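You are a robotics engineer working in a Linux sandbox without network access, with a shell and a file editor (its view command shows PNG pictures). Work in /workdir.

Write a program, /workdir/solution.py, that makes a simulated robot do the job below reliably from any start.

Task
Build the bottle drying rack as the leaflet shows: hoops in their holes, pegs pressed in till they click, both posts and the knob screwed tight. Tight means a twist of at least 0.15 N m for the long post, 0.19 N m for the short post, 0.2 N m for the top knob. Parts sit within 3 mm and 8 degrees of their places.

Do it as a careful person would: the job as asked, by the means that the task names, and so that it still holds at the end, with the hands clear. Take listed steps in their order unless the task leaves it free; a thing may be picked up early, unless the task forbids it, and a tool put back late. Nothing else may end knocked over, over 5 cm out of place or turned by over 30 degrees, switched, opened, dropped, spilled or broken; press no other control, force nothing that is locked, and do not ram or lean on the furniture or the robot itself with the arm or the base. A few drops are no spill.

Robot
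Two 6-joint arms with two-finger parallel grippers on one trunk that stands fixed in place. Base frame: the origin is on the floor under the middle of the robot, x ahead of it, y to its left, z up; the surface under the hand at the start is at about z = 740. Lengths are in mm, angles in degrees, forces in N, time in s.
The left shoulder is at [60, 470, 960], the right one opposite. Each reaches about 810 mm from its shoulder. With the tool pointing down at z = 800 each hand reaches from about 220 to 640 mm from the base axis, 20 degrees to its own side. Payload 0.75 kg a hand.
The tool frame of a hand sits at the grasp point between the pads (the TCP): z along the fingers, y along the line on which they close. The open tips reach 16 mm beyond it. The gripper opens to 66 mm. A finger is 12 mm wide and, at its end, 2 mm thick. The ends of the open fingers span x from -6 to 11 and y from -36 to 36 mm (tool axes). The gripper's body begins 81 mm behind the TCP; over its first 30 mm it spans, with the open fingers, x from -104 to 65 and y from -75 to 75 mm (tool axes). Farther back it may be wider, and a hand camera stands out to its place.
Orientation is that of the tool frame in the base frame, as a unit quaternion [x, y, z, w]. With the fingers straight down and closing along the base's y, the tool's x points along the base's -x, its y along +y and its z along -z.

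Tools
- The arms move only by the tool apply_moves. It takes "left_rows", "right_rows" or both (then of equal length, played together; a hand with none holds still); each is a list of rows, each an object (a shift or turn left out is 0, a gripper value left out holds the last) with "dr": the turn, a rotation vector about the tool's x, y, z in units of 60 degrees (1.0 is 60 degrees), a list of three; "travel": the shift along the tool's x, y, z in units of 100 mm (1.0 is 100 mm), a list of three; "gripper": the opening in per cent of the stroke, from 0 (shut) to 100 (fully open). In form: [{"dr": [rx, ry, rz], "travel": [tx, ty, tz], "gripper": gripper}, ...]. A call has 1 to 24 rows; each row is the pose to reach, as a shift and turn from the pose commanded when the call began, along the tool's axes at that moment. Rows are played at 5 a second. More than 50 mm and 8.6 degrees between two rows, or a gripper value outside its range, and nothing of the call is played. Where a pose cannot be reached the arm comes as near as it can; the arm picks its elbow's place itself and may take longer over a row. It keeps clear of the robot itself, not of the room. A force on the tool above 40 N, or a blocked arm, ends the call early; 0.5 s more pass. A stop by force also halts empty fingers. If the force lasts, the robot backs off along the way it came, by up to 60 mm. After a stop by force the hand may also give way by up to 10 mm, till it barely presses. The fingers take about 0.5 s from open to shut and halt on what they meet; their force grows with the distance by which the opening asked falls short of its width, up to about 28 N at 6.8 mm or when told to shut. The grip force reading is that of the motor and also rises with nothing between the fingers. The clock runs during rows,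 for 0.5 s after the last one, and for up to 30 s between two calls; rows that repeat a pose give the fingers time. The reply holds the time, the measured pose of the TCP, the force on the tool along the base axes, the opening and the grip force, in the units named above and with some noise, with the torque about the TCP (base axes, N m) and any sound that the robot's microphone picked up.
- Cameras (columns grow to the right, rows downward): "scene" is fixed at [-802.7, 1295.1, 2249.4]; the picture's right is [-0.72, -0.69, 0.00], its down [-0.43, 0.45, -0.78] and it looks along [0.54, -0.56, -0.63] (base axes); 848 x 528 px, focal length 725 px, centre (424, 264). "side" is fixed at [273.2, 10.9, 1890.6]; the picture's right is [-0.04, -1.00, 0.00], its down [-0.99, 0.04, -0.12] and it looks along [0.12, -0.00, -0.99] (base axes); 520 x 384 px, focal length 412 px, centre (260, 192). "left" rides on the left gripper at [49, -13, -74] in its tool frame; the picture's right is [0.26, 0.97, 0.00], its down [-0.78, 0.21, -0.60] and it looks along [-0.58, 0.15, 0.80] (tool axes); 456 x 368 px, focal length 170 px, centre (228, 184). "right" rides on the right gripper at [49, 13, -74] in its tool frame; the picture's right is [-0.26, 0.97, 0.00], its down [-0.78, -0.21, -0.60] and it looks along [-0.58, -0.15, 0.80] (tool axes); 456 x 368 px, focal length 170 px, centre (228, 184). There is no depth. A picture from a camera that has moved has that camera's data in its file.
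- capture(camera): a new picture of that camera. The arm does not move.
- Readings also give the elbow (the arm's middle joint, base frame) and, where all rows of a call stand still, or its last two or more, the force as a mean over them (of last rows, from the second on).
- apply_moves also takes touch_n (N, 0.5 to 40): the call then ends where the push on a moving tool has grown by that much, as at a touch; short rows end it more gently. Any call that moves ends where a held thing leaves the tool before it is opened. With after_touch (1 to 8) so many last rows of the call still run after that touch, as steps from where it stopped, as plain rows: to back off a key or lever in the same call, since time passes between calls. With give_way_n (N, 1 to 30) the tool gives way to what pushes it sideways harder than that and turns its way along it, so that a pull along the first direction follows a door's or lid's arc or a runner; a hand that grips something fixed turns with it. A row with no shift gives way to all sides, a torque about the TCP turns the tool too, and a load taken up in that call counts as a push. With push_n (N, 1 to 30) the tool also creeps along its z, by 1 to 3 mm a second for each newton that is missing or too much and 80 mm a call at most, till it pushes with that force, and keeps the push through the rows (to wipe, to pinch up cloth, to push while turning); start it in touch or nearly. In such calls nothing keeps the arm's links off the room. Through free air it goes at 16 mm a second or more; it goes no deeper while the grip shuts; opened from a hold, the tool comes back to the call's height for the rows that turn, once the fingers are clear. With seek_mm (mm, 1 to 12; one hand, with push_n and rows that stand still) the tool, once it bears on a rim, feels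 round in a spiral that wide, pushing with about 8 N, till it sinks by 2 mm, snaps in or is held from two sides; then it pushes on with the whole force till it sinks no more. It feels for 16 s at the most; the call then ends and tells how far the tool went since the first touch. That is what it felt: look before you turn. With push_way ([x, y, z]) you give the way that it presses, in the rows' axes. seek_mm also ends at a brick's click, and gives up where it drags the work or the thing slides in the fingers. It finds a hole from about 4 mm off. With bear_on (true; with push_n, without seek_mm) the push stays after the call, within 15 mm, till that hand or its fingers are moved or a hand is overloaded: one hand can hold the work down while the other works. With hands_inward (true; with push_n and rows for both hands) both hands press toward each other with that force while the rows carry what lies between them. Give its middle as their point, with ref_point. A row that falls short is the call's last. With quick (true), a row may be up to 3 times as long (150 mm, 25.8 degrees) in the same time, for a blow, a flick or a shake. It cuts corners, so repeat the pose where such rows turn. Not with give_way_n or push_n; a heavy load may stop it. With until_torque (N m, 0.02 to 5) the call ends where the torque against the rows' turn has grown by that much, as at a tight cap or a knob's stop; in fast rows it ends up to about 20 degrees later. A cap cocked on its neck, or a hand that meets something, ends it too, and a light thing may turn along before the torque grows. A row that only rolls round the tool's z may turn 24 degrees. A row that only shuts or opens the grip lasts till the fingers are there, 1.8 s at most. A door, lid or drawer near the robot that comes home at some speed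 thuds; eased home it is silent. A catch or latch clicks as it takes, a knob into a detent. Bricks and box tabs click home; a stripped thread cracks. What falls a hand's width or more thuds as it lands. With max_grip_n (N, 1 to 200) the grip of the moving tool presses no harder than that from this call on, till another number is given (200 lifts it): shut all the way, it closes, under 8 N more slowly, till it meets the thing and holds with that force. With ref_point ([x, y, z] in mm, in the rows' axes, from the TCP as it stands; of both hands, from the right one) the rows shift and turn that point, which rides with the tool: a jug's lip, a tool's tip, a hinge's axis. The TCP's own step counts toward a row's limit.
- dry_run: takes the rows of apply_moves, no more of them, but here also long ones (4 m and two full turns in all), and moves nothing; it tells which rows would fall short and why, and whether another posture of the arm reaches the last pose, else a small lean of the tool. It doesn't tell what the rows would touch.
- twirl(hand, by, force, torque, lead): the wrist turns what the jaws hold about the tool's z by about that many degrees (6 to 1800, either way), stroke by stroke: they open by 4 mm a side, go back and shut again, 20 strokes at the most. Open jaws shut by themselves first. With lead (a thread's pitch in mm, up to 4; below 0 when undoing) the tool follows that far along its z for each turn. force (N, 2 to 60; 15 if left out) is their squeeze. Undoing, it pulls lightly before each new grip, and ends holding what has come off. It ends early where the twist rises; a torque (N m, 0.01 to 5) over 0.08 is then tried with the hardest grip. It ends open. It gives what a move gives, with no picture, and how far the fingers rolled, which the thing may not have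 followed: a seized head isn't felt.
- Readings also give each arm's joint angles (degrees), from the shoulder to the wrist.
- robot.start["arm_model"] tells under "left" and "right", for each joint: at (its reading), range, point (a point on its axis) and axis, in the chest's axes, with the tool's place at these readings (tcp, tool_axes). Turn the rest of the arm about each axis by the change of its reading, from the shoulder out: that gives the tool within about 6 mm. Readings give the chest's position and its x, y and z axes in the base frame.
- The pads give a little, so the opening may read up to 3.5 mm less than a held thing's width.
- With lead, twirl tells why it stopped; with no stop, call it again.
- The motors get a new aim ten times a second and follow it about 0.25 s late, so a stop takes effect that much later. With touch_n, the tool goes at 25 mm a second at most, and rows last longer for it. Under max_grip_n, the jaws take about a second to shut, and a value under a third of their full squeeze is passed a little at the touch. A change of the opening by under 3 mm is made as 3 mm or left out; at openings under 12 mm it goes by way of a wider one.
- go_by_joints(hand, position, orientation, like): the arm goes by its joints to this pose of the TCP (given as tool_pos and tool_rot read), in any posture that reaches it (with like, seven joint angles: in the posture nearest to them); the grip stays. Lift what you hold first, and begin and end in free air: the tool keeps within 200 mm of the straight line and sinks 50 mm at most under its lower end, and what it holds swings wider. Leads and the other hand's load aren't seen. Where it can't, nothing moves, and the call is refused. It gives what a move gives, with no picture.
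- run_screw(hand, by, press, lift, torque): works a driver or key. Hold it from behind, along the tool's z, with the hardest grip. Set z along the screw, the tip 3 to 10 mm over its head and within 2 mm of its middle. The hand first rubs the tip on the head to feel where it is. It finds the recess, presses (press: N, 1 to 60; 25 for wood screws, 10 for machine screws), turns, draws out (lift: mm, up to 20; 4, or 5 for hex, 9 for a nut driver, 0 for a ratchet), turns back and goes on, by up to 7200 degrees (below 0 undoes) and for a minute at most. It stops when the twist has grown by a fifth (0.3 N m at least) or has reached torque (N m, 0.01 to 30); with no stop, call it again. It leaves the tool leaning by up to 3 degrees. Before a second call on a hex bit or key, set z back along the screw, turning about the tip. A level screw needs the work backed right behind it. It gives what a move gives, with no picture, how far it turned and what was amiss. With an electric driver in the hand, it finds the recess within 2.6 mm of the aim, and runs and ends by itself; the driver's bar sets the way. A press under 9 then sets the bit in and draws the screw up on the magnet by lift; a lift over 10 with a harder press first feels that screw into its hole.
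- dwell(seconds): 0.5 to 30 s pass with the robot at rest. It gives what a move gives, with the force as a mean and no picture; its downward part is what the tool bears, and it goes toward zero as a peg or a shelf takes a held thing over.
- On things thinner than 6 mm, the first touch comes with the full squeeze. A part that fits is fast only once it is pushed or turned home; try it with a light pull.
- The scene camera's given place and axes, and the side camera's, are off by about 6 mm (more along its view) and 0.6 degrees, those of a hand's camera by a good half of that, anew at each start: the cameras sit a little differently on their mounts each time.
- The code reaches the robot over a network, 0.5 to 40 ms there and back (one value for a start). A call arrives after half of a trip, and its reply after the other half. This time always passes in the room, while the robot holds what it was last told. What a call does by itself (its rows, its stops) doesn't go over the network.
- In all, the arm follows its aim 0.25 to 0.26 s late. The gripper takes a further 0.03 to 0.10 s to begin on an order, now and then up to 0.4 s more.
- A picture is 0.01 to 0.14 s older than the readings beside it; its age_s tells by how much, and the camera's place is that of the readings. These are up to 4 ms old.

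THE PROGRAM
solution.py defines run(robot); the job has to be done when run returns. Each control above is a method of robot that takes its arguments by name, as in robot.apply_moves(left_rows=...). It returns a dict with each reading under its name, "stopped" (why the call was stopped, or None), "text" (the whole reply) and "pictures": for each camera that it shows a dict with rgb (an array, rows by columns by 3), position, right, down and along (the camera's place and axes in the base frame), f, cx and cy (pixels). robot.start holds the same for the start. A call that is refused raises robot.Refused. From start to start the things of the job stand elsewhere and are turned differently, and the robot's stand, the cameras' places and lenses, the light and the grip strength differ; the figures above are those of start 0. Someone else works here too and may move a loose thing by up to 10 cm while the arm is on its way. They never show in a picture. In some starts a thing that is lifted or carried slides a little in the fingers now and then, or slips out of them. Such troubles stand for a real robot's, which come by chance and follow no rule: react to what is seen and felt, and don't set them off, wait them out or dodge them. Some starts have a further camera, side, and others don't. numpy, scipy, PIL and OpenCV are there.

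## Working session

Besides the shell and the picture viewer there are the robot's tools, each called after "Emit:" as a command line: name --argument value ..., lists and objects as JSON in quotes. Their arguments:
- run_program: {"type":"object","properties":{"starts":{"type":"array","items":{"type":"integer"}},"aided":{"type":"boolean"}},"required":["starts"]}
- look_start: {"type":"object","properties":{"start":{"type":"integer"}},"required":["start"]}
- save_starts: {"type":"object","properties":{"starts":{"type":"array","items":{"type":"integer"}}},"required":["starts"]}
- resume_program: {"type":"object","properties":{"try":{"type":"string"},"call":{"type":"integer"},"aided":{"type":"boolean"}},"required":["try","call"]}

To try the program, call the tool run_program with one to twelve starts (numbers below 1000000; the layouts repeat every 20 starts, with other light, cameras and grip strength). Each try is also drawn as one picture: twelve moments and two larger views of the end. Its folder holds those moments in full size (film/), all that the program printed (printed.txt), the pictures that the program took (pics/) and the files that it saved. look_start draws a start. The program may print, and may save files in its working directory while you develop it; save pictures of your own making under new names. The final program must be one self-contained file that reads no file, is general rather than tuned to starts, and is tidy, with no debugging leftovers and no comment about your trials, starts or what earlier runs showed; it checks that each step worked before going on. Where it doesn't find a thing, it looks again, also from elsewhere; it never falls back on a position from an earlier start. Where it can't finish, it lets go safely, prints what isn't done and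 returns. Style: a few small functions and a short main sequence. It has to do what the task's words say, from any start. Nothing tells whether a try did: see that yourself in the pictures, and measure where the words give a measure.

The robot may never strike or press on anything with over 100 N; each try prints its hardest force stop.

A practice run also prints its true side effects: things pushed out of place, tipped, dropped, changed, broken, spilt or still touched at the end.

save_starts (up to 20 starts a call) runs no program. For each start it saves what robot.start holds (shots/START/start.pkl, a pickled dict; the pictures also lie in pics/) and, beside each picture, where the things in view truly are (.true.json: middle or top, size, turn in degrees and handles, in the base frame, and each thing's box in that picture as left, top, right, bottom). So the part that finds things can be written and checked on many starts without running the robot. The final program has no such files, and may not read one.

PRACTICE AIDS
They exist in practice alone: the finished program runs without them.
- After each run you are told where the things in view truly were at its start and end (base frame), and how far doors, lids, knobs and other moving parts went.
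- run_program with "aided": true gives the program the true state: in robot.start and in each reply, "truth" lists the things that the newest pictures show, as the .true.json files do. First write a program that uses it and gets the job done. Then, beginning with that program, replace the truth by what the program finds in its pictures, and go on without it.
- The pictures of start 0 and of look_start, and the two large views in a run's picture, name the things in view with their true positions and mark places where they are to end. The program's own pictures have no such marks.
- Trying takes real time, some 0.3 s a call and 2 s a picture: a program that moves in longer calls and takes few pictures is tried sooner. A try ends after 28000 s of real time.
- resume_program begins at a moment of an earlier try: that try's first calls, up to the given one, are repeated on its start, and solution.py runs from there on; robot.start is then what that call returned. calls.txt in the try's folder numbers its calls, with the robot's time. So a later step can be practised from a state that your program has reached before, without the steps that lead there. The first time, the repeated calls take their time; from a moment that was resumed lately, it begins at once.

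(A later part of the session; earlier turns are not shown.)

View /workdir/view/a.png

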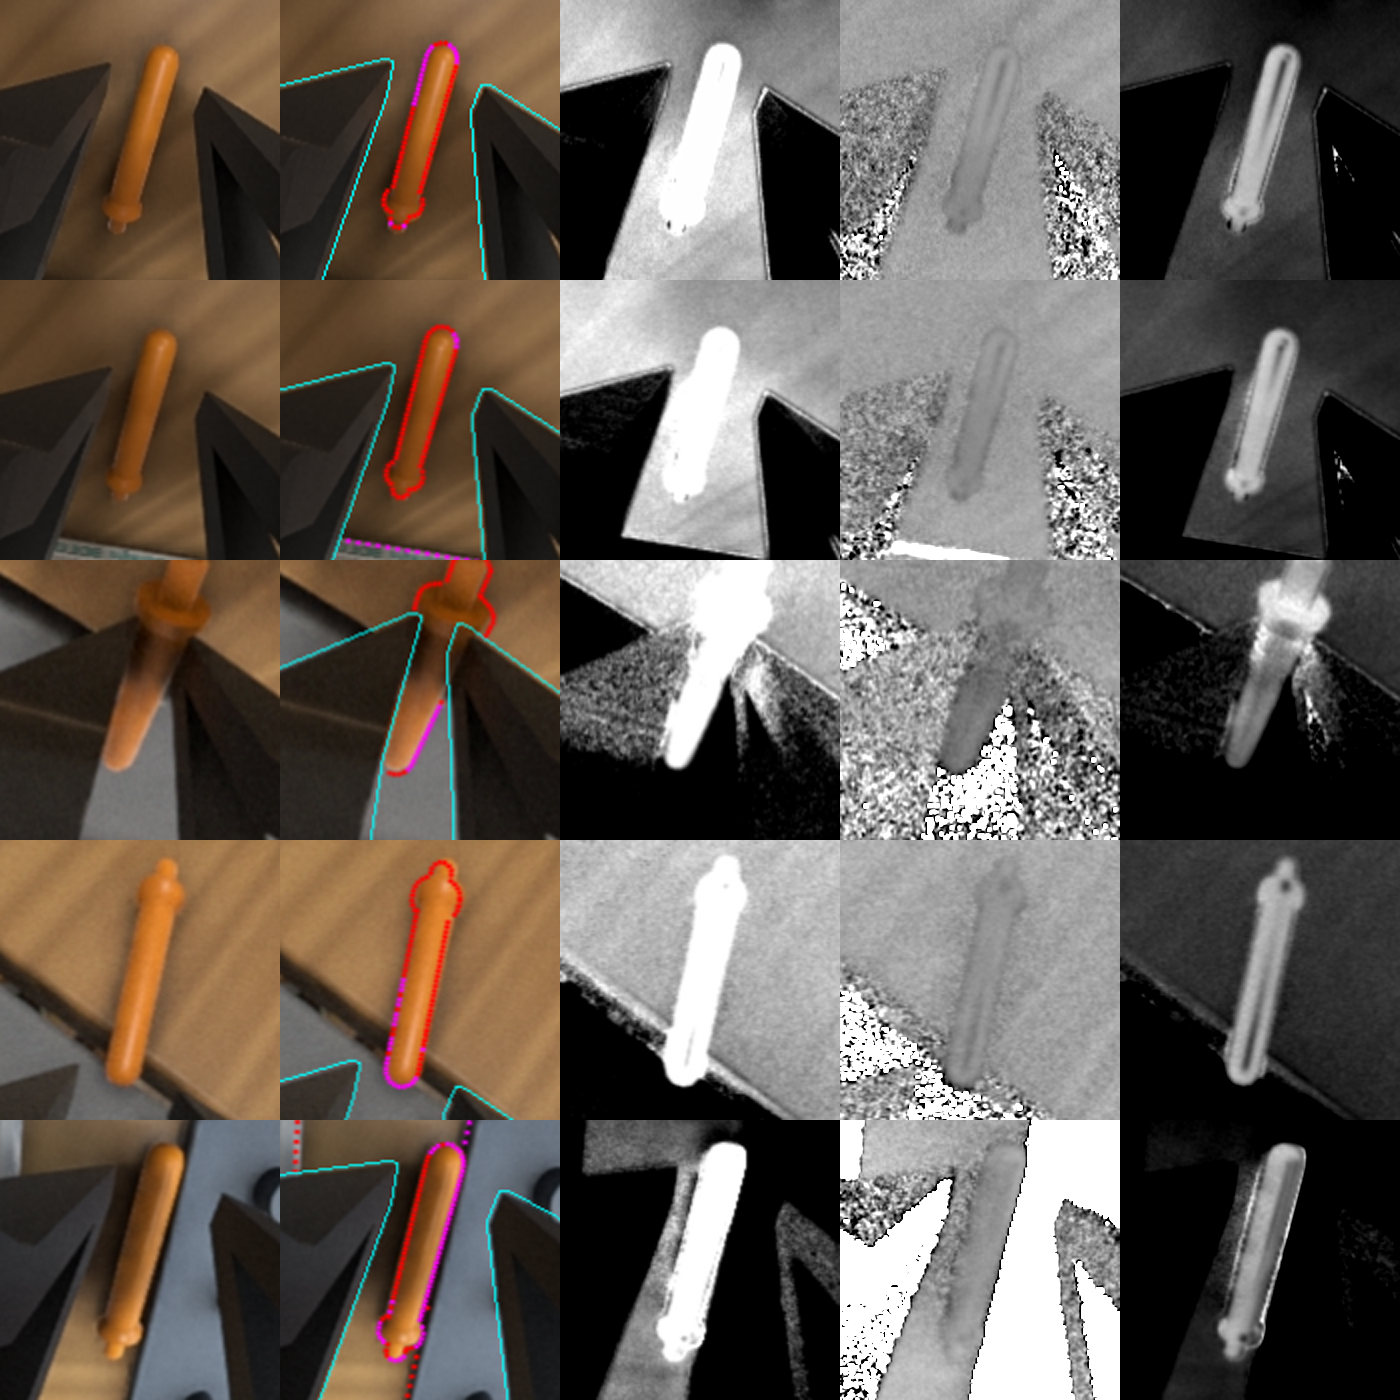

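```bash
cd /workdir; wc -l src/*
```

```text
   94 src/10_geometry.py
  154 src/20_shapes.py
  222 src/30_vision.py
   67 src/35_search.py
  168 src/40_arm.py
   88 src/45_calibration.py
  170 src/50_world.py
  275 src/60_handling.py
   84 src/62_survey.py
  168 src/65_base.py
  238 src/70_steps.py
   82 src/80_main.py
 1810 total
```

```bash
cd /workdir; cat src/10_geometry* src/20_shapes* src/30_vision*
```

```text
"""Builds the bottle drying rack: hoops, pegs, then the tower of posts, crowns and knob.

Each arm first calibrates itself on the rack base. Things are found by their colours and
measured by fitting the outlines of simple models to the hand cameras' pictures.
Lengths are in mm, angles in degrees, poses are 4 x 4 matrices.
"""
import collections
import copy
import functools
import itertools

import cv2
import numpy as np
from numpy.linalg import inv, norm
from scipy.optimize import least_squares
from scipy.spatial import ConvexHull, cKDTree
from scipy.spatial.transform import Rotation

TABLE = 740.0
UP = np.array([0.0, 0.0, 1.0])


class Trouble(Exception):
    """A step did not work out."""


class Moved(Trouble):
    """A thing is not where it was last seen."""

    def __init__(self, thing):
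        super().__init__(f"the {thing} is not where it was seen")
        self.thing = thing


# ------------------------------------------------------------------ geometry

def shift(x=0.0, y=0.0, z=0.0):
    pose = np.eye(4)
    pose[:3, 3] = x, y, z
    return pose


def turn(x=0.0, y=0.0, z=0.0):
    pose = np.eye(4)
    pose[:3, :3] = cv2.Rodrigues(np.radians([x, y, z]))[0]
    return pose


def to_pose(six):
    return shift(*six[:3]) @ turn(*six[3:])


def to_six(pose):
    return np.r_[pose[:3, 3], Rotation.from_matrix(pose[:3, :3]).as_rotvec(degrees=True)]


def carry(pose, points):
    return np.asarray(points, float) @ pose[:3, :3].T + pose[:3, 3]


def bearing(vector):
    return np.degrees(np.arctan2(vector[1], vector[0]))


def lean(pose):
    """The angle between a pose's z axis and the vertical."""
    return np.degrees(np.arccos(np.clip(pose[2, 2], -1, 1)))


def wrap(angle, period=360):
    return (angle + period / 2) % period - period / 2


def between(start, goal, share):
    """The pose a share of the way along the straight line from start to goal."""
    return start @ to_pose(share * to_six(inv(start) @ goal))


def line(start, goal, pace, angle=6.5):
    """Poses along the straight line to the goal, at most that many mm and degrees apart."""
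    change = to_six(inv(start) @ goal)
    count = int(max(norm(change[:3]) / pace, norm(change[3:]) / angle)) + 1
    return [between(start, goal, (i + 1) / count) for i in range(count)]


def downward(heading, tilt=0.0, roll=0.0):
    """Fingers down, tipped by tilt toward the heading, then rolled about themselves."""
    return turn(z=heading) @ turn(y=180 - tilt) @ turn(z=roll)


def ramp(value, zero, one):
    return np.clip((value - zero) / (one - zero), 0, 1)


# ------------------------------------------------------------------ shapes
# A shape is a list of convex pieces, each (corner points, colour).

FLAT = ("white", "slate", "paper")
PLAIN = ("grey", "steel")
FLOOR, RIM, SOCKET_TOP = 18.0, 22.4, 30.0
BASE_HALF = (180.0, 90.0)
HOOP_SLOTS = [(x, -47.0) for x in (60.0, 100.0, 140.0)]
PEG_SLOTS = {colour: [(x, y) for x in (-15.0, -80.0, -145.0)]
             for colour, y in (("orange", -45.0), ("green", 50.0))}
STUD = (105.0, 40.0)
PIN = 12.0
PEG_LENGTH = {"orange": 87.0, "green": 142.0}
POST_BODY = {"long post": 95.0, "short post": 55.0}
STUD_LENGTH = 24.0
HUB = 14.0
CROWN_ARM = {"yellow": (38.4, 52.6), "blue": (25.1, 38.5)}
MAT_HALF, INSERT_HALF = (126.5, 118.5), (108.5, 126.5)
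STROKE = 66.0


def rod(start, end, radius, end_radius=None, sides=24):
    start, end = np.array(start, float), np.array(end, float)
    axis = (end - start) / norm(end - start)
    first = np.cross(axis, [1, 0, 0] if abs(axis[0]) < 0.9 else [0, 1, 0])
    first /= norm(first)
    angles = np.linspace(0, 2 * np.pi, sides, endpoint=False)
    ring = np.outer(np.cos(angles), first) + np.outer(np.sin(angles), np.cross(axis, first))
    return np.r_[start + radius * ring, end + (end_radius or radius) * ring]


def lathe(profile, at=(0.0, 0.0)):
    """The corner points of an upright round piece with these (height, radius) pairs."""
    return np.concatenate([rod((*at, z), (*at, z + 1), radius)[:24] for z, radius in profile])


def block(x, y, z):
    return np.array(list(itertools.product(x, y, z)), float)


def tube(points, radius, colour):
    return [(rod(a, b, radius, sides=12), colour) for a, b in zip(points, points[1:])]


def base_shape():
    tray = np.r_[block((-180, 180), (-90, 90), (6, FLOOR)), block((-179, 179), (-89, 89), [RIM])]
    sockets = [((x, y + side), "teal") for x, y in HOOP_SLOTS for side in (-25, 25)]
    sockets += [(at, colour) for colour, slots in PEG_SLOTS.items() for at in slots]
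    return [(tray, "white")] + [(lathe([(FLOOR, 8.8), (SOCKET_TOP, 8.8)], at), colour)
                                for at, colour in sockets]


def tray_shape(half_x, half_y):
    corners = itertools.product((12 - half_x, half_x - 12), (12 - half_y, half_y - 12))
    return [(np.concatenate([lathe([(2, 12), (9, 12)], at) for at in corners]), "slate")]


def insert_shape():
    sleeves = itertools.product((-70, 0, 70), (-95, -45, 25, 95))
    return tray_shape(*INSERT_HALF) + [(lathe([(6, 7), (18, 7)], at), "slate") for at in sleeves]


def hoop_shape():
    grip = np.r_[block((-5.5, 5.5), (-11, 11), (62, 73)), block((-4.5, 4.5), (-12, 12), (61, 74))]
    pieces = [(grip, "glossy teal")]
    for side in (-1, 1):
        bend = [(0, side * (13.5 + 11.5 * np.cos(a)), 57.5 + 11.5 * np.sin(a))
                for a in np.radians([0, 30, 60, 90])]
        leg = [(0, side * 25, 0), (0, side * 25, PIN + 1), *bend, (0, side * 10, 69)]
        pieces += tube(leg, 3.3, "glossy teal")
    return pieces


def peg_shape(colour):
    dome = [(PEG_LENGTH[colour] - 6 + 6 * np.sin(a), 5.9 * np.cos(a)) for a in (0, .5, 1, 1.4)]
    return [(lathe([(PIN + 3, 6.15)] + dome), colour), (lathe([(PIN, 8.95), (PIN + 3, 8.95)]), colour),
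            (lathe([(0, 2.6), (1.5, 3.9), (PIN, 3.9)]), colour)]


def post_shape(name):
    top = POST_BODY[name]
    return [(lathe([(0, 13), (top, 13)]), "grey"),
            (lathe([(top, 4.2), (top + STUD_LENGTH, 4.2)]), "steel")]


def crown_shape(colour):
    knee, tip = CROWN_ARM[colour]
    pieces = [(lathe([(0, 15.8), (HUB, 15.8)]), colour)]
    for angle in (45, 135, 225, 315):
        arm = carry(turn(z=angle), [(12, 0, 6), (knee, 0, 7), (tip, 0, 30)])
        pieces += tube(arm, 3.2, colour)
    return pieces


def knob_shape():
    return [(lathe([(0, 16), (26, 16), (32, 11)]), "glossy teal")]


def leaflet_shape():
    return [(np.r_[block((0, 3), (-210, 210), [3]), block((150, 153), (-210, 210), [310])], "paper")]


def skin(pieces, spacing):
    """Points all over the surfaces of convex pieces."""
    found = []
    for points in pieces:
        count = int(norm(np.ptp(points, axis=0)) / spacing) + 1
        first, second = np.triu_indices(count + 1)
        weights = np.c_[first, second - first, count - second] / count
        found.append((weights @ points[ConvexHull(points, qhull_options="QJ").simplices]).reshape(-1, 3))
    found = np.concatenate(found)
    return found[np.unique(np.round(found / spacing) @ (1e6, 1e3, 1), return_index=True)[1]]


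def finger_pieces(opening):
    """The wedges of the two fingers, then their roots, in the tool frame."""
    wedge = np.r_[block((8.1, -1.8), (0.1, 1.9), [15.9]), block([18.6], (6.6, 24.5), [-36]),
                  block([-20.1], (5.1, 16), [-36])]
    knuckle = np.r_[wedge[4:], block((27, -29), (7, 30), (-44, -60))]
    root = block((20, -29), (8, 30), (-58, -76))
    return [(piece + [0, opening / 2, 0]) * [1, side, 1]
            for piece in (wedge, knuckle, root) for side in (-1, 1)]


FINGER_SKIN = np.r_[skin(finger_pieces(0)[1:2], 3), skin(finger_pieces(0)[3::2], 8)]
BODY_SKIN = skin([block((-104, 65), (-75, 75), (-81, -111)), block((25, 78), (-38, 38), (-58, -81)),
                  block((-45, 45), (-45, 45), (-111, -240))], 10)


def hand_skin(opening):
    finger = FINGER_SKIN + (0, min(opening, STROKE) / 2, 0)
    return np.r_[finger, finger * (1, -1, 1), BODY_SKIN]


class Thing:
    """Something on the table. Its pose is None until it is found."""

    def __init__(self, name, shape, pose=None):
        self.name, self.shape, self.pose = name, shape, pose
        self.seat = None     # its pose on the base, once it is in place
        self.carrier = self  # the base, once it is fast on it

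    def skin(self):
        return np.concatenate([skin([points], 6 if colour in FLAT else 3) for points, colour in self.shape])

    @property
    def place(self):
        return self.pose[:3, 3]

    def __repr__(self):
        return self.name


# ------------------------------------------------------------------ vision

HUES = {"teal": (150, 198, .2, .45), "green": (70, 140, .2, .5), "orange": (8, 38, .3, .6),
        "yellow": (38, 62, .35, .65), "blue": (205, 240, .2, .35), "wood": (14, 52, .15, .3),
        "olive": (55, 160, .12, .25)}
CAMERA_PLAY = (.5, .5, .5, .15, .15, .15)
STEADY = (.2, .2, .2, .05, .05, .05)
ON_TABLE = (15, 15, .3, .1, .1, 8)
STANDING = (8, 8, 1.5, .3, .3, 8)
LYING = (8, 8, 4, 4, 4, 8)


class Picture:
    """A hand camera's picture, with the camera's pose and a mask of the hand's own fingers."""

    def __init__(self, data, arm):
        self.data, self.arm, self.joints, self.opening = data, arm, arm.joints, arm.opening
        self.rgb = np.asarray(data["rgb"], np.float32)
        self.hsv = cv2.cvtColor(self.rgb / 255, cv2.COLOR_RGB2HSV)
        self.f, self.centre = data["f"], np.array([data["cx"], data["cy"]]) - 0.5
        self.place()

    def place(self):
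        """Takes the camera's pose and the fingers' mask from the arm's calibration."""
        self.pose, self.tints = self.arm.camera(self.joints), {}
        blind = np.zeros(self.rgb.shape[:2], np.uint8)
        for piece in finger_pieces(self.opening):
            seen = carry(inv(self.arm.mount), piece)
            cv2.fillConvexPoly(blind, cv2.convexHull(self.pixels(seen[seen[:, 2] > 5]).astype(np.int32)), 1)
        blind[-40:] = 1
        self.blind = cv2.dilate(blind, np.ones((3, 3))) > 0
        self.room = np.zeros_like(self.blind)

    def mask_room(self, area):
        """Marks the pixels that look past the table top (x, x, y, y)."""
        rows, columns = np.indices(self.blind.shape)
        rays = np.dstack([columns - self.centre[0], rows - self.centre[1], np.full(rows.shape, self.f)])
        rays = rays @ self.pose[:3, :3].T
        spots = self.pose[:2, 3] + rays[..., :2] * (self.pose[2, 3] - TABLE) / np.maximum(-rays[..., 2:], 1)
        self.room = ((spots < np.add(area[::2], 6)) | (spots > np.add(area[1::2], (200, -6)))).any(2)

    def pixels(self, points):
        """The pixels of points given in the camera's axes."""
        return points[..., :2] / np.maximum(points[..., 2:], 1) * self.f + self.centre

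    def project(self, points):
        return self.pixels(carry(inv(self.pose), points))

    def tint(self, colour):
        """How well each pixel goes with a colour, from 0 to 1."""
        if colour not in self.tints:
            self.tints[colour] = self.match(colour).astype(np.float32)
        return self.tints[colour]

    def match(self, colour):
        hue, strength, light = np.moveaxis(self.hsv, 2, 0)
        if colour in HUES:
            low, high, pale, rich = HUES[colour]
            return (ramp(hue, low - 6, low + 6) * ramp(hue, high + 6, high - 6)
                    * ramp(strength, pale, rich) * ramp(light, .06, .14)
                    * (ramp(self.blueness() - self.arm.cast, .2, .5) if colour == "blue" else 1))
        if colour == "glossy teal":  # its wall mirrors the table
            return np.maximum(self.tint("teal"), self.tint("olive") * ramp(strength, .6, .45))
        if colour == "white":
            return ramp(strength, .4, .2) * ramp(light, .25, .4)
        if colour == "paper":
            return ramp(strength, .36, .22)
        if colour == "black":
            return ramp(light, .45, .2)
        if colour == "slate":
            return ramp(self.blueness(), -.25, -.1) * ramp(strength, .6, .4)
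        blueness = self.blueness() - self.arm.cast
        return ramp(blueness, -.36, -.22) * ramp(blueness, -.02, -.07) * ramp(strength, .45, .3)

    def blueness(self):
        smooth = cv2.GaussianBlur(self.rgb, (0, 0), 0.7) + 2
        return np.log(smooth[..., 2] / smooth[..., 0])


def sample(image, places):
    places = places.astype(np.float32)
    return cv2.remap(image, places[..., 0], places[..., 1], cv2.INTER_LINEAR,
                     borderMode=cv2.BORDER_REPLICATE)


def paint(picture, scene):
    """Draws the scene's pieces from far to near. Returns the drawing and the pieces' hulls."""
    view = inv(picture.pose)
    pieces = [(carry(view @ thing.pose, points), colour, thing)
              for thing in scene for points, colour in thing.shape]
    pieces.sort(key=lambda piece: (piece[1] not in FLAT, -norm(piece[0].mean(0))))
    drawing, hulls = np.full(picture.blind.shape, -1, np.int32), []
    for points, colour, thing in pieces:
        points = points[points[:, 2] > 8]
        if len(points) > 2:
            pixels = picture.pixels(points)
            order = cv2.convexHull(pixels.astype(np.float32), returnPoints=False)[:, 0]
            cv2.fillConvexPoly(drawing, np.round(pixels[order] * 16).astype(np.int32),
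                               len(hulls), shift=4)
            hulls.append((points[order], pixels[order], colour, thing))
    drawing[picture.blind] = len(hulls)
    return drawing, hulls


def trace(points, pixels, size):
    """Evenly spaced points on a hull's outline that lie in the picture, with their normals."""
    sides = np.roll(pixels, -1, 0) - pixels
    lengths = norm(sides, axis=1) + 1e-9
    ends = np.cumsum(lengths)
    along = np.arange(1, ends[-1], 2.5 if ends[-1] < 500 else 5)
    side = np.searchsorted(ends, along)
    share = (1 - (ends[side] - along) / lengths[side])[:, None]
    places = pixels[side] + share * sides[side]
    start, end = points[side], np.roll(points, -1, 0)[side]
    share = share * start[:, 2:] / (share * start[:, 2:] + (1 - share) * end[:, 2:])
    normals = sides[side, ::-1] * [1, -1] / lengths[side, None]
    inside = ((places > 4) & (places < np.array(size[::-1]) - 5)).all(1)
    return (start + share * (end - start))[inside], places[inside], normals[inside]


def outline(picture, scene, wanted):
    """Where the wanted things' edges should show: {(thing, colour): (points, pixels, normals)}."""
    drawing, hulls = paint(picture, scene)
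    colours = np.array([hull[2] for hull in hulls] + ["hand", "room"])
    found = {}
    for index, (points, pixels, colour, thing) in enumerate(hulls):
        if thing.carrier in wanted:
            points, places, normals = trace(points, pixels, drawing.shape)
            inner, outer, beyond = (drawing[tuple(np.round(places + d * normals).astype(int).T[::-1])]
                                    for d in (-1, 1.5, 3))
            shows = ((inner == index) & (outer < index) & (beyond < len(hulls))
                     & (colours[outer] != colour) & (colours[beyond] != colour))
            if shows.any():
                found.setdefault((thing.carrier, colour), []).append(
                    np.c_[carry(picture.pose, points), places, normals][shows])
    return {key: np.split(np.concatenate(rows), [3, 5], axis=1) for key, rows in found.items()}


def find_edges(picture, colour, places, normals, reach):
    """How far along each normal the colour ends, and whether it clearly does."""
    steps = np.arange(-reach - 2, reach + 2.1, 0.5)
    lines = places[:, None] + steps[None, :, None] * normals[:, None]
    profile = sample(picture.rgb, lines)
    contrast = norm(profile[:, 2:-6] - profile[:, 6:-2], axis=2)
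    tint = sample(picture.tint(colour), lines)
    drop = tint[:, 1:-7] - tint[:, 7:-1]
    if colour in PLAIN:
        score = .4 * drop + .6 * ramp(contrast, 0, 35) + contrast / 600
    else:
        score = drop * (.5 + .5 * ramp(contrast, 0, 40)) + contrast / 1000
    rows = np.arange(len(places))
    best = np.argmax(score * (1 - 0.3 * (steps[4:-4] / reach) ** 2), axis=1)
    near = profile[rows[:, None], best[:, None] + np.arange(9)]
    slopes = np.einsum("nkc,nc->nk", near[:, :-1] - near[:, 1:], near[:, 1] - near[:, 7])
    slopes = np.maximum(slopes, 0) ** 2
    fine = slopes @ (np.arange(8) / 2 - 1.75) / (slopes.sum(1) + 1e-9)
    return steps[4:-4][best] + fine, score[rows, best] > 0.3


def edge_slopes(picture, points, normals, frame):
    """How the points move along their normals, in pixels, per mm and degree of the frame."""
    seen = carry(inv(picture.pose), points)
    depth = seen[:, 2:]
    slope = np.c_[normals, -(normals * seen[:, :2]).sum(1, keepdims=True) / depth] * picture.f / depth
    slope = slope @ picture.pose[:3, :3].T @ frame[:3, :3]
    return np.c_[slope, np.radians(np.cross(carry(inv(frame), points), slope))]


def fit(pictures, scene, loose, fixed=(), reaches=(8, 5, 3, 2, 2), play=CAMERA_PLAY):
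    """Moves the loose things and the cameras till the outlines lie on the pictures' edges.

    loose maps a thing to (frame, doubt): how far it may shift and turn in that frame.
    Returns for each loose or fixed thing the share of its outline that matches, and its length.
    """
    movers = {**loose, **{picture: (picture.pose, play) for picture in pictures}}
    column = {mover: slice(6 * i, 6 * i + 6) for i, mover in enumerate(movers)}
    starts = {mover: inv(frame) @ mover.pose for mover, (frame, _) in movers.items()}
    prior = np.concatenate([doubt for _, doubt in movers.values()]) ** -2.0
    moves = np.zeros(len(prior))
    for reach in reaches:
        rows, misses, tally = [np.zeros((0, len(moves)))], [[]], {t: {} for t in (*loose, *fixed)}
        for picture in pictures:
            for (thing, colour), (points, places, normals) in outline(picture, scene, tally).items():
                miss, clear = find_edges(picture, colour, places, normals, reach)
                leeway = np.maximum(1, picture.f / norm(points - picture.pose[:3, 3], axis=1))
                tally[thing].setdefault(colour, []).extend(clear & (abs(miss) < leeway))
                slopes = np.zeros((len(miss), len(moves)))
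                for mover, sign in ((picture, -1), (thing, 1)):
                    if mover in movers:
                        slopes[:, column[mover]] = sign * edge_slopes(picture, points, normals, movers[mover][0])
                rows.append(slopes[clear])
                misses.append(miss[clear])
        moves += robust_step(np.concatenate(rows), np.concatenate(misses), prior, moves, reach)
        for mover, (frame, _) in movers.items():
            mover.pose = frame @ to_pose(moves[column[mover]]) @ starts[mover]
        for thing in scene:
            if thing.carrier is not thing:
                thing.pose = thing.carrier.pose @ thing.seat
    return {thing: match_share(list(hits.values())) for thing, hits in tally.items()}


def match_share(groups):
    """The share of an outline that matches, small parts of it counting for more, and its length."""
    lengths = np.array([len(group) for group in groups])
    shares = np.array([np.mean(group) for group in groups])
    return float(shares @ lengths ** 0.5 / max(sum(lengths ** 0.5), 1)), int(lengths.sum())


def robust_step(slopes, misses, prior, moves, reach):
    step = np.zeros(len(moves))
    for scale in np.array([.6, .4, .25, .2]) * reach:
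        weights = 1 / (1 + ((misses - slopes @ step) / scale) ** 2) ** 2 / max(.7, reach / 4) ** 2
        step = np.linalg.solve(slopes.T @ (slopes * weights[:, None]) + np.diag(prior),
                               slopes.T @ (weights * misses) - prior * moves)
    return step


def about(thing, doubt=None):
    """A thing's doubt, taken about its origin along the room's axes. A part's goes by its stance."""
    return {thing: (shift(*thing.place), doubt or (LYING if lean(thing.pose) > 45 else STANDING))}
```

```bash
cd /workdir; cat src/35_search* src/40_arm* src/45_calibration*
```

```text
GRID = 3.0
ALIKE = {"grey": ["white"], "paper": ["white"], "glossy teal": ["teal", "green"]}


def probes(shape):
    """Points that should show the shape's colours, with their weights."""
    found = []
    for points, colour in shape:
        middle = (points.min(0) + points.max(0)) / 2
        if colour in FLAT:
            for spot in block(*[np.linspace(-1, 1, 4)] * 2, [0]):
                edge, rim = middle * (1, 1, 0) + spot * (points - middle).max(0), np.trunc(spot)
                found.append((edge - 10 * rim + (0, 0, middle[2]), colour, 0.5))
                found += [(edge + 10 * rim, "wood", 0.3)] * int(rim.any())
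        elif colour != "steel":
            axis = np.linalg.svd(points - middle, full_matrices=False)[2][0]
            count = int(((points - middle) @ axis).max() / 12)
            found += [(middle + axis * 10 * i, colour, 1.0) for i in range(-count, count + 1)]
    return found


def layer(views, colour, height, xs, ys, slack):
    """Seen from above: how well each place at that height has the colour, in all views."""
    places = np.stack(np.broadcast_arrays(xs[None], ys[:, None], height), axis=2)
    total, count = 0.02, 0.1
    for picture, free in views:
        seen = carry(inv(picture.pose), places)
        pixels = picture.pixels(seen)
        inside = (abs(pixels - picture.centre) < picture.centre).all(2) & (seen[..., 2] > 40)
        weight = inside * sample(free, pixels) * ramp(norm(seen, axis=2), 900, 300)
        total, count = total + weight * sample(picture.tint(colour), pixels), count + weight
    wide = 2 * int(slack / GRID) + 1
    view = (total / count).astype(np.float32)
    if colour in ("grey", "orange"):
        view = cv2.morphologyEx(view, cv2.MORPH_TOPHAT, np.ones((17, 17)))
    return cv2.GaussianBlur(cv2.dilate(view, np.ones((wide, wide))), (0, 0), 0.7 + slack / GRID / 2)


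def search(pictures, shape, stance, yaws, area, known=(), slack=0.0, count=3):
    """The poses in the area (x, x, y, y) at which the shape's colours fit best, best first.

    Where known things of a like colour cover the pictures, these do not count.
    """
    alike = {"paper", *(colour for _, colour in shape), *ALIKE.get(shape[0][1], ())}
    known = [Thing(t.name, [piece for piece in t.shape if piece[1] in alike], t.pose) for t in known]
    views = [(picture, np.float32((paint(picture, known)[0] < 0) & ~picture.room)) for picture in pictures]
    marks = [(carry(stance, point), colour, weight) for point, colour, weight in probes(shape)]
    border = int(max(norm(mark[0][:2]) for mark in marks) / GRID) + 2
    xs, ys = (np.arange(low - border * GRID, high + border * GRID, GRID) for low, high in (area[:2], area[2:]))
    rows, columns = len(ys) - 2 * border, len(xs) - 2 * border
    layers, scores = {}, np.zeros((len(yaws), rows, columns), np.float32)
    for point, colour, weight in marks:
        key = colour, 4 * round(point[2] / 4)
        if key not in layers:
            layers[key] = layer(views, *key, xs, ys, slack)
        for score, yaw in zip(scores, yaws):
            x, y = np.round(carry(turn(z=yaw), point)[:2] / GRID).astype(int) + border
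            score += weight * layers[key][y:y + rows, x:x + columns]
    best, found = scores.max(0) / sum(mark[2] for mark in marks), []
    for _ in range(count):
        y, x = np.unravel_index(best.argmax(), best.shape)
        pose = shift(xs[x + border], ys[y + border]) @ turn(z=yaws[scores[:, y, x].argmax()]) @ stance
        found.append((float(best[y, x]), pose))
        cv2.circle(best, (int(x), int(y)), 8, -1, -1)
    return found


# ------------------------------------------------------------------ arms

UPPER_ARM, FOREARM, HAND = 305.9, 300.0, 199.7
JOINT_RANGE = np.array([(-170, 170), (-88, 81), (24, 160), (-150, 150), (12, 122), (-170, 170)])
JOINT_FRICTION = np.array([0.36, 0.72, 0.47, 0.1, 0.12, 0.38])
JOINT_STIFFNESS = np.array([1.0, 4.3, 4.6, 1.0, 1.6, 0.3])  # N m for each degree
MOUNTS = {"left": (48.5, -13, -73.5, -31.15, -24.0, 72.42),
          "right": (48.5, 13, -73.5, -25.68, -33.35, 100.82)}
STAND = (195.0, 842.0)  # the front and the top of the robot's own stand
JAW_ROOM = 16.0


class Arm:
    """One arm. Poses given to it and read from it are true ones, once it is calibrated."""

    def __init__(self, robot, name):
        self.robot, self.name = robot, name
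        self.side = 1 if name == "left" else -1
        self.shoulder = np.add(robot.start["chest position"], robot.start["arm_model"][name]["point"][1])
        self.offsets = np.zeros(6)
        self.mount = to_pose(MOUNTS[name])
        self.cast = 0.0         # the camera's colour cast
        self.held = self.grasp = self.width = None
        self.snaps = 0          # the clicks that it has heard
        self.mishaps = []       # the postures in which the present step went wrong
        self.home = shift(300, 440 * self.side, 1030) @ downward(0)
        self.read(robot.start)
        self.command = self.joints + self.sag(self.joints)

    def forward(self, joints):
        waist, shoulder, elbow, twist, pitch, roll = joints
        return (shift(*self.shoulder) @ turn(z=waist) @ turn(y=shoulder) @ shift(z=UPPER_ARM)
                @ turn(y=elbow) @ shift(z=FOREARM) @ turn(z=twist) @ turn(y=pitch)
                @ shift(z=HAND) @ turn(z=roll))

    def inverse(self, pose):
        wrist = pose[:3, 3] - HAND * pose[:3, 2] - self.shoulder
        bend = (wrist @ wrist - UPPER_ARM ** 2 - FOREARM ** 2) / (2 * UPPER_ARM * FOREARM)
        elbow = np.arccos(np.clip(bend, -1, 1))
        shoulder = (np.arctan2(norm(wrist[:2]), wrist[2])
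                    - np.arctan2(FOREARM * np.sin(elbow), UPPER_ARM + FOREARM * np.cos(elbow)))
        arm = [bearing(wrist), np.degrees(shoulder), np.degrees(elbow)]
        hand = (turn(z=arm[0]) @ turn(y=arm[1] + arm[2]))[:3, :3].T @ pose[:3, :3]
        return np.r_[arm, bearing(hand[:, 2]), lean(hand), bearing(hand[2] * [-1, 1, 0])]

    def posture(self, pose):
        """The joint readings at which the hand is truly in a pose."""
        return self.inverse(pose) - self.offsets

    def true_pose(self, joints):
        return self.forward(joints + self.offsets)

    @property
    def pose(self):
        return self.true_pose(self.joints)

    def camera(self, joints):
        return self.true_pose(joints) @ self.mount

    def reaches(self, pose, margin=0.0):
        joints = self.posture(pose)
        return bool(((joints > JOINT_RANGE[:, 0] + margin) & (joints < JOINT_RANGE[:, 1] - margin)).all()
                    and (carry(self.forward(joints), BODY_SKIN[::8])[:, ::2] > STAND).any(1).all())

    def heading(self, point):
        return bearing(np.subtract(point[:2], self.shoulder[:2]))

    def read(self, reply):
        pose = shift(*reply[self.name + "_tool_pos"])
        pose[:3, :3] = Rotation.from_quat(reply[self.name + "_tool_rot"]).as_matrix()
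        self.joints = self.inverse(pose)
        self.opening = reply[self.name + "_opening"]
        self.force = np.array(reply[self.name + "_contact_force"])
        self.twist = reply[self.name + "_torque"][2]
        self.reply = reply
        self.snaps += "snap" in str(reply.get("heard"))

    def call(self, control, **arguments):
        try:
            self.read(getattr(self.robot, control)(**arguments))
        except self.robot.Refused as reason:
            raise Trouble(f"the {self.name} arm refused {control}: {reason}")
        return self.reply

    def move(self, steps, gripper=None, **limit):
        """Plays steps (shift and turn from the commanded pose). Returns whether the limit ended them."""
        rows = [{"travel": (step[:3] / 100).tolist(), "dr": (step[3:] / 60).tolist()} for step in steps]
        if gripper is not None:
            rows[0]["gripper"] = 100 * min(gripper / STROKE, 1)
        stopped = self.call("apply_moves", **{self.name + "_rows": rows}, **limit)["stopped"]
        self.command = self.inverse(self.forward(self.command) @ to_pose(steps[-1]))
        if stopped:
            self.command = self.joints + self.sag(self.joints)
            if not limit:
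                raise Trouble(f"the {self.name} arm {stopped}")
        return bool(stopped)

    @staticmethod
    def sag(joints):
        """How far the command has to lead each joint to bear the arm's weight."""
        upper, fore, hand = np.sin(np.radians(np.cumsum(joints[[1, 2, 4]])))
        return -np.array([0, 1.1 * upper + 0.5 * fore, 0.55 * fore + 0.2 * hand, 0, 0.4 * hand, 0])

    def lead(self):
        """The part of the command's lead that friction accounts for."""
        return np.clip(self.command - self.joints - self.sag(self.joints), -JOINT_FRICTION, JOINT_FRICTION)

    def play(self, poses, gripper=None, force=0.0):
        """Aims at the poses in turn, leading each joint by its sag, its friction and a push downward."""
        joints, lead = self.joints, self.lead()
        levers = [self.pose[2, 3] - self.true_pose(joints + step)[2, 3] for step in np.eye(6)]
        push = force * np.degrees(levers) / 1000 / JOINT_STIFFNESS
        aims = [self.forward(self.command)]
        for target in map(self.posture, poses):
            moving = abs(target - joints) > 0.06
            lead = np.where(moving, np.sign(target - joints) * JOINT_FRICTION, lead)
            joints = np.where(moving, target, joints)
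            aims += line(aims[-1], self.forward(joints + self.sag(joints) + lead + push), 49, 8.4)
        for first in range(0, len(aims) - 1, 24):
            self.move([to_six(inv(aims[first]) @ aim) for aim in aims[first + 1:first + 25]], gripper)

    def run(self, poses, gripper=None):
        """Goes through poses in free air and eases to a halt."""
        poses = [self.pose, *poses]
        poses[-1:] = [between(poses[-2], poses[-1], share) for share in (.65, .93, 1, 1)]
        self.play(poses[1:], gripper)
        self.command = self.joints + self.sag(self.joints) + self.lead()

    def glide(self, goal, pace=30.0, gripper=None):
        self.run(line(self.pose, goal, pace), gripper)

    def settle(self, goal, within=1.5):
        """Goes to a pose, and again while the TCP, or the foot of what it holds, is off it."""
        point = inv(self.grasp)[:, 3] if self.held else (0, 0, 0, 1)
        for tries in range(5):
            self.glide(goal, pace=6)
            miss = (self.pose - goal)[:3] @ point
            if norm(miss * (1, 1, 0.4)) < within:
                break
            if tries and norm(miss) > 7:
                raise Trouble(f"the {self.name} hand is held up")

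    def push(self, goal):
        """Aims slowly at a pose. What is in the way is pressed with about 1.3 N for each mm."""
        self.play(line(self.pose, goal, 2.5) + [goal])

    def press(self, over, force):
        """Presses straight down with a force, keeping right over or under a pose."""
        self.play([shift(z=self.pose[2, 3] - over[2, 3] - 1) @ over] * 3, force=force)

    def relax(self):
        """Stops pressing."""
        self.play([self.pose] * 2)

    def roll(self, angle, pace=23.0, **limit):
        steps = np.linspace(0, [0, 0, 0, 0, 0, angle], int(abs(angle) / pace) + 2)[1:]
        return self.move(steps, **limit)

    def grip(self, opening):
        self.move(np.zeros((3, 6)), opening)

    def holds(self, width):
        return abs(self.opening + 1 - width) < 3

    def look(self):
        return Picture(self.robot.capture(camera=self.name)["pictures"][self.name], self)


# ------------------------------------------------------------------ calibration

def view_pose(arm, target, height, roll=0.0, tilt=0.0):
    """A pose that high over the target, from which the camera sees it clear of the fingers."""
    for tilt in np.arange(tilt, 50, 5):
        distance = height / np.cos(np.radians(tilt))
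        pose = shift(*target) @ downward(arm.heading(target), tilt, roll) @ shift(distance / 12, 0, -distance)
        if arm.reaches(pose, margin=10):
            return pose
    raise Trouble(f"the {arm.name} arm cannot look at {np.round(target)}")


def sight_fingers(arm, pictures):
    """Finds the camera's place on the hand from the fingers, which all pictures share."""
    blend = Picture({**pictures[0].data, "rgb": np.mean([picture.rgb for picture in pictures], axis=0)}, arm)
    blend.pose, blend.blind = arm.mount, np.zeros_like(blend.blind)
    pieces = [(piece, "black") for piece in finger_pieces(pictures[0].opening)]
    tips, roots = Thing("tips", pieces[:2], np.eye(4)), Thing("roots", pieces[2:], np.eye(4))
    quality = fit([blend], [tips, roots], {}, [tips], (16, 12, 8, 5, 3, 2, 2), (4, 4, 8, .5, .5, .5))
    if quality[tips][0] < 0.6:
        raise Trouble(f"the {arm.name} camera does not show the fingers")
    arm.mount = blend.pose
    return blend, np.concatenate([piece for piece, _ in tips.shape])


def sight_base(picture, base):
    """Finds the base in one picture and poses the camera to agree. Returns where it seems to be."""
    for _, pose in search([picture], base.shape, shift(z=TABLE), np.arange(0, 360, 4),
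                          (250, 720, -300, 300), slack=6, count=2):
        seen, trial = Thing(base.name, base.shape, pose), copy.copy(picture)
        share, length = fit([trial], [seen], {}, [seen], (12, 10, 8, 5, 3, 2, 2), (20, 20, 20, 4, 4, 4))[seen]
        if share > 0.7 and length > 180:
            base.pose = pose if base.pose is None else base.pose
            picture.pose = base.pose @ inv(pose) @ trial.pose
            return pose[:3, 3]
    return None


def gather_views(arm, base):
    """Pictures of the base from all sorts of postures."""
    views, target = [], None
    guesses = itertools.cycle([(450, 30), (520, 60), (400, -40), (500, -80)])
    postures = [(300, 0, 0), (210, 60, 0), (280, 100, 10), (200, 15, 30), (210, -50, 0), (280, -90, 0)]
    for height, roll, tilt in postures * 2:
        if target is None:
            height, (x, y) = 300, next(guesses) * np.array([1, arm.side])
        else:
            x, y = min(target[0], 520), target[1]
        arm.glide(view_pose(arm, (x, y, TABLE), height, -arm.side * roll, tilt))
        picture = arm.look()
        seen = sight_base(picture, base)
        if seen is not None:
            views.append(picture)
            target = seen
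        if len(views) == len(postures):
            break
    if len(views) < 4:
        raise Trouble(f"the {arm.name} camera does not find the rack base")
    return views


def solve_offsets(views, fingers, scene):
    """Fits the joints' offsets and the cameras' mounts to views that agree with the scene."""
    marks = np.array([carry(thing.pose, points.mean(0)) for thing in scene for points, _ in thing.shape])
    sightings = []
    for view in views:
        seen = carry(inv(view.pose), marks)
        near = (abs(view.pixels(seen) - view.centre) < view.centre).all(1) & (norm(seen, axis=1) < 650)
        sightings.append((view, marks[near], view.pixels(seen[near])))

    def misses(guess):
        move = shift(*guess[:2]) @ turn(z=guess[2])
        found = [guess[:3] / 100]
        for (arm, (blend, tips)), own in zip(fingers.items(), guess[3:].reshape(-1, 12)):
            arm.offsets, arm.mount = own[:6], blend.pose @ to_pose(own[6:])
            found += [own / np.repeat([3, 3, 3, 0.6], 3),
                      blend.pixels(carry(inv(arm.mount), tips)) - blend.project(tips)]
        for view, points, pixels in sightings:
            found.append(view.pixels(carry(inv(view.arm.camera(view.joints)) @ move, points)) - pixels)
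        return np.concatenate([part.ravel() for part in found])

    best = least_squares(misses, np.zeros(3 + 12 * len(fingers)), loss="soft_l1", f_scale=0.7).x
    quality = np.median(abs(misses(best)))
    for thing in scene:
        thing.pose = shift(*best[:2]) @ turn(z=best[2]) @ thing.pose
    return quality
```

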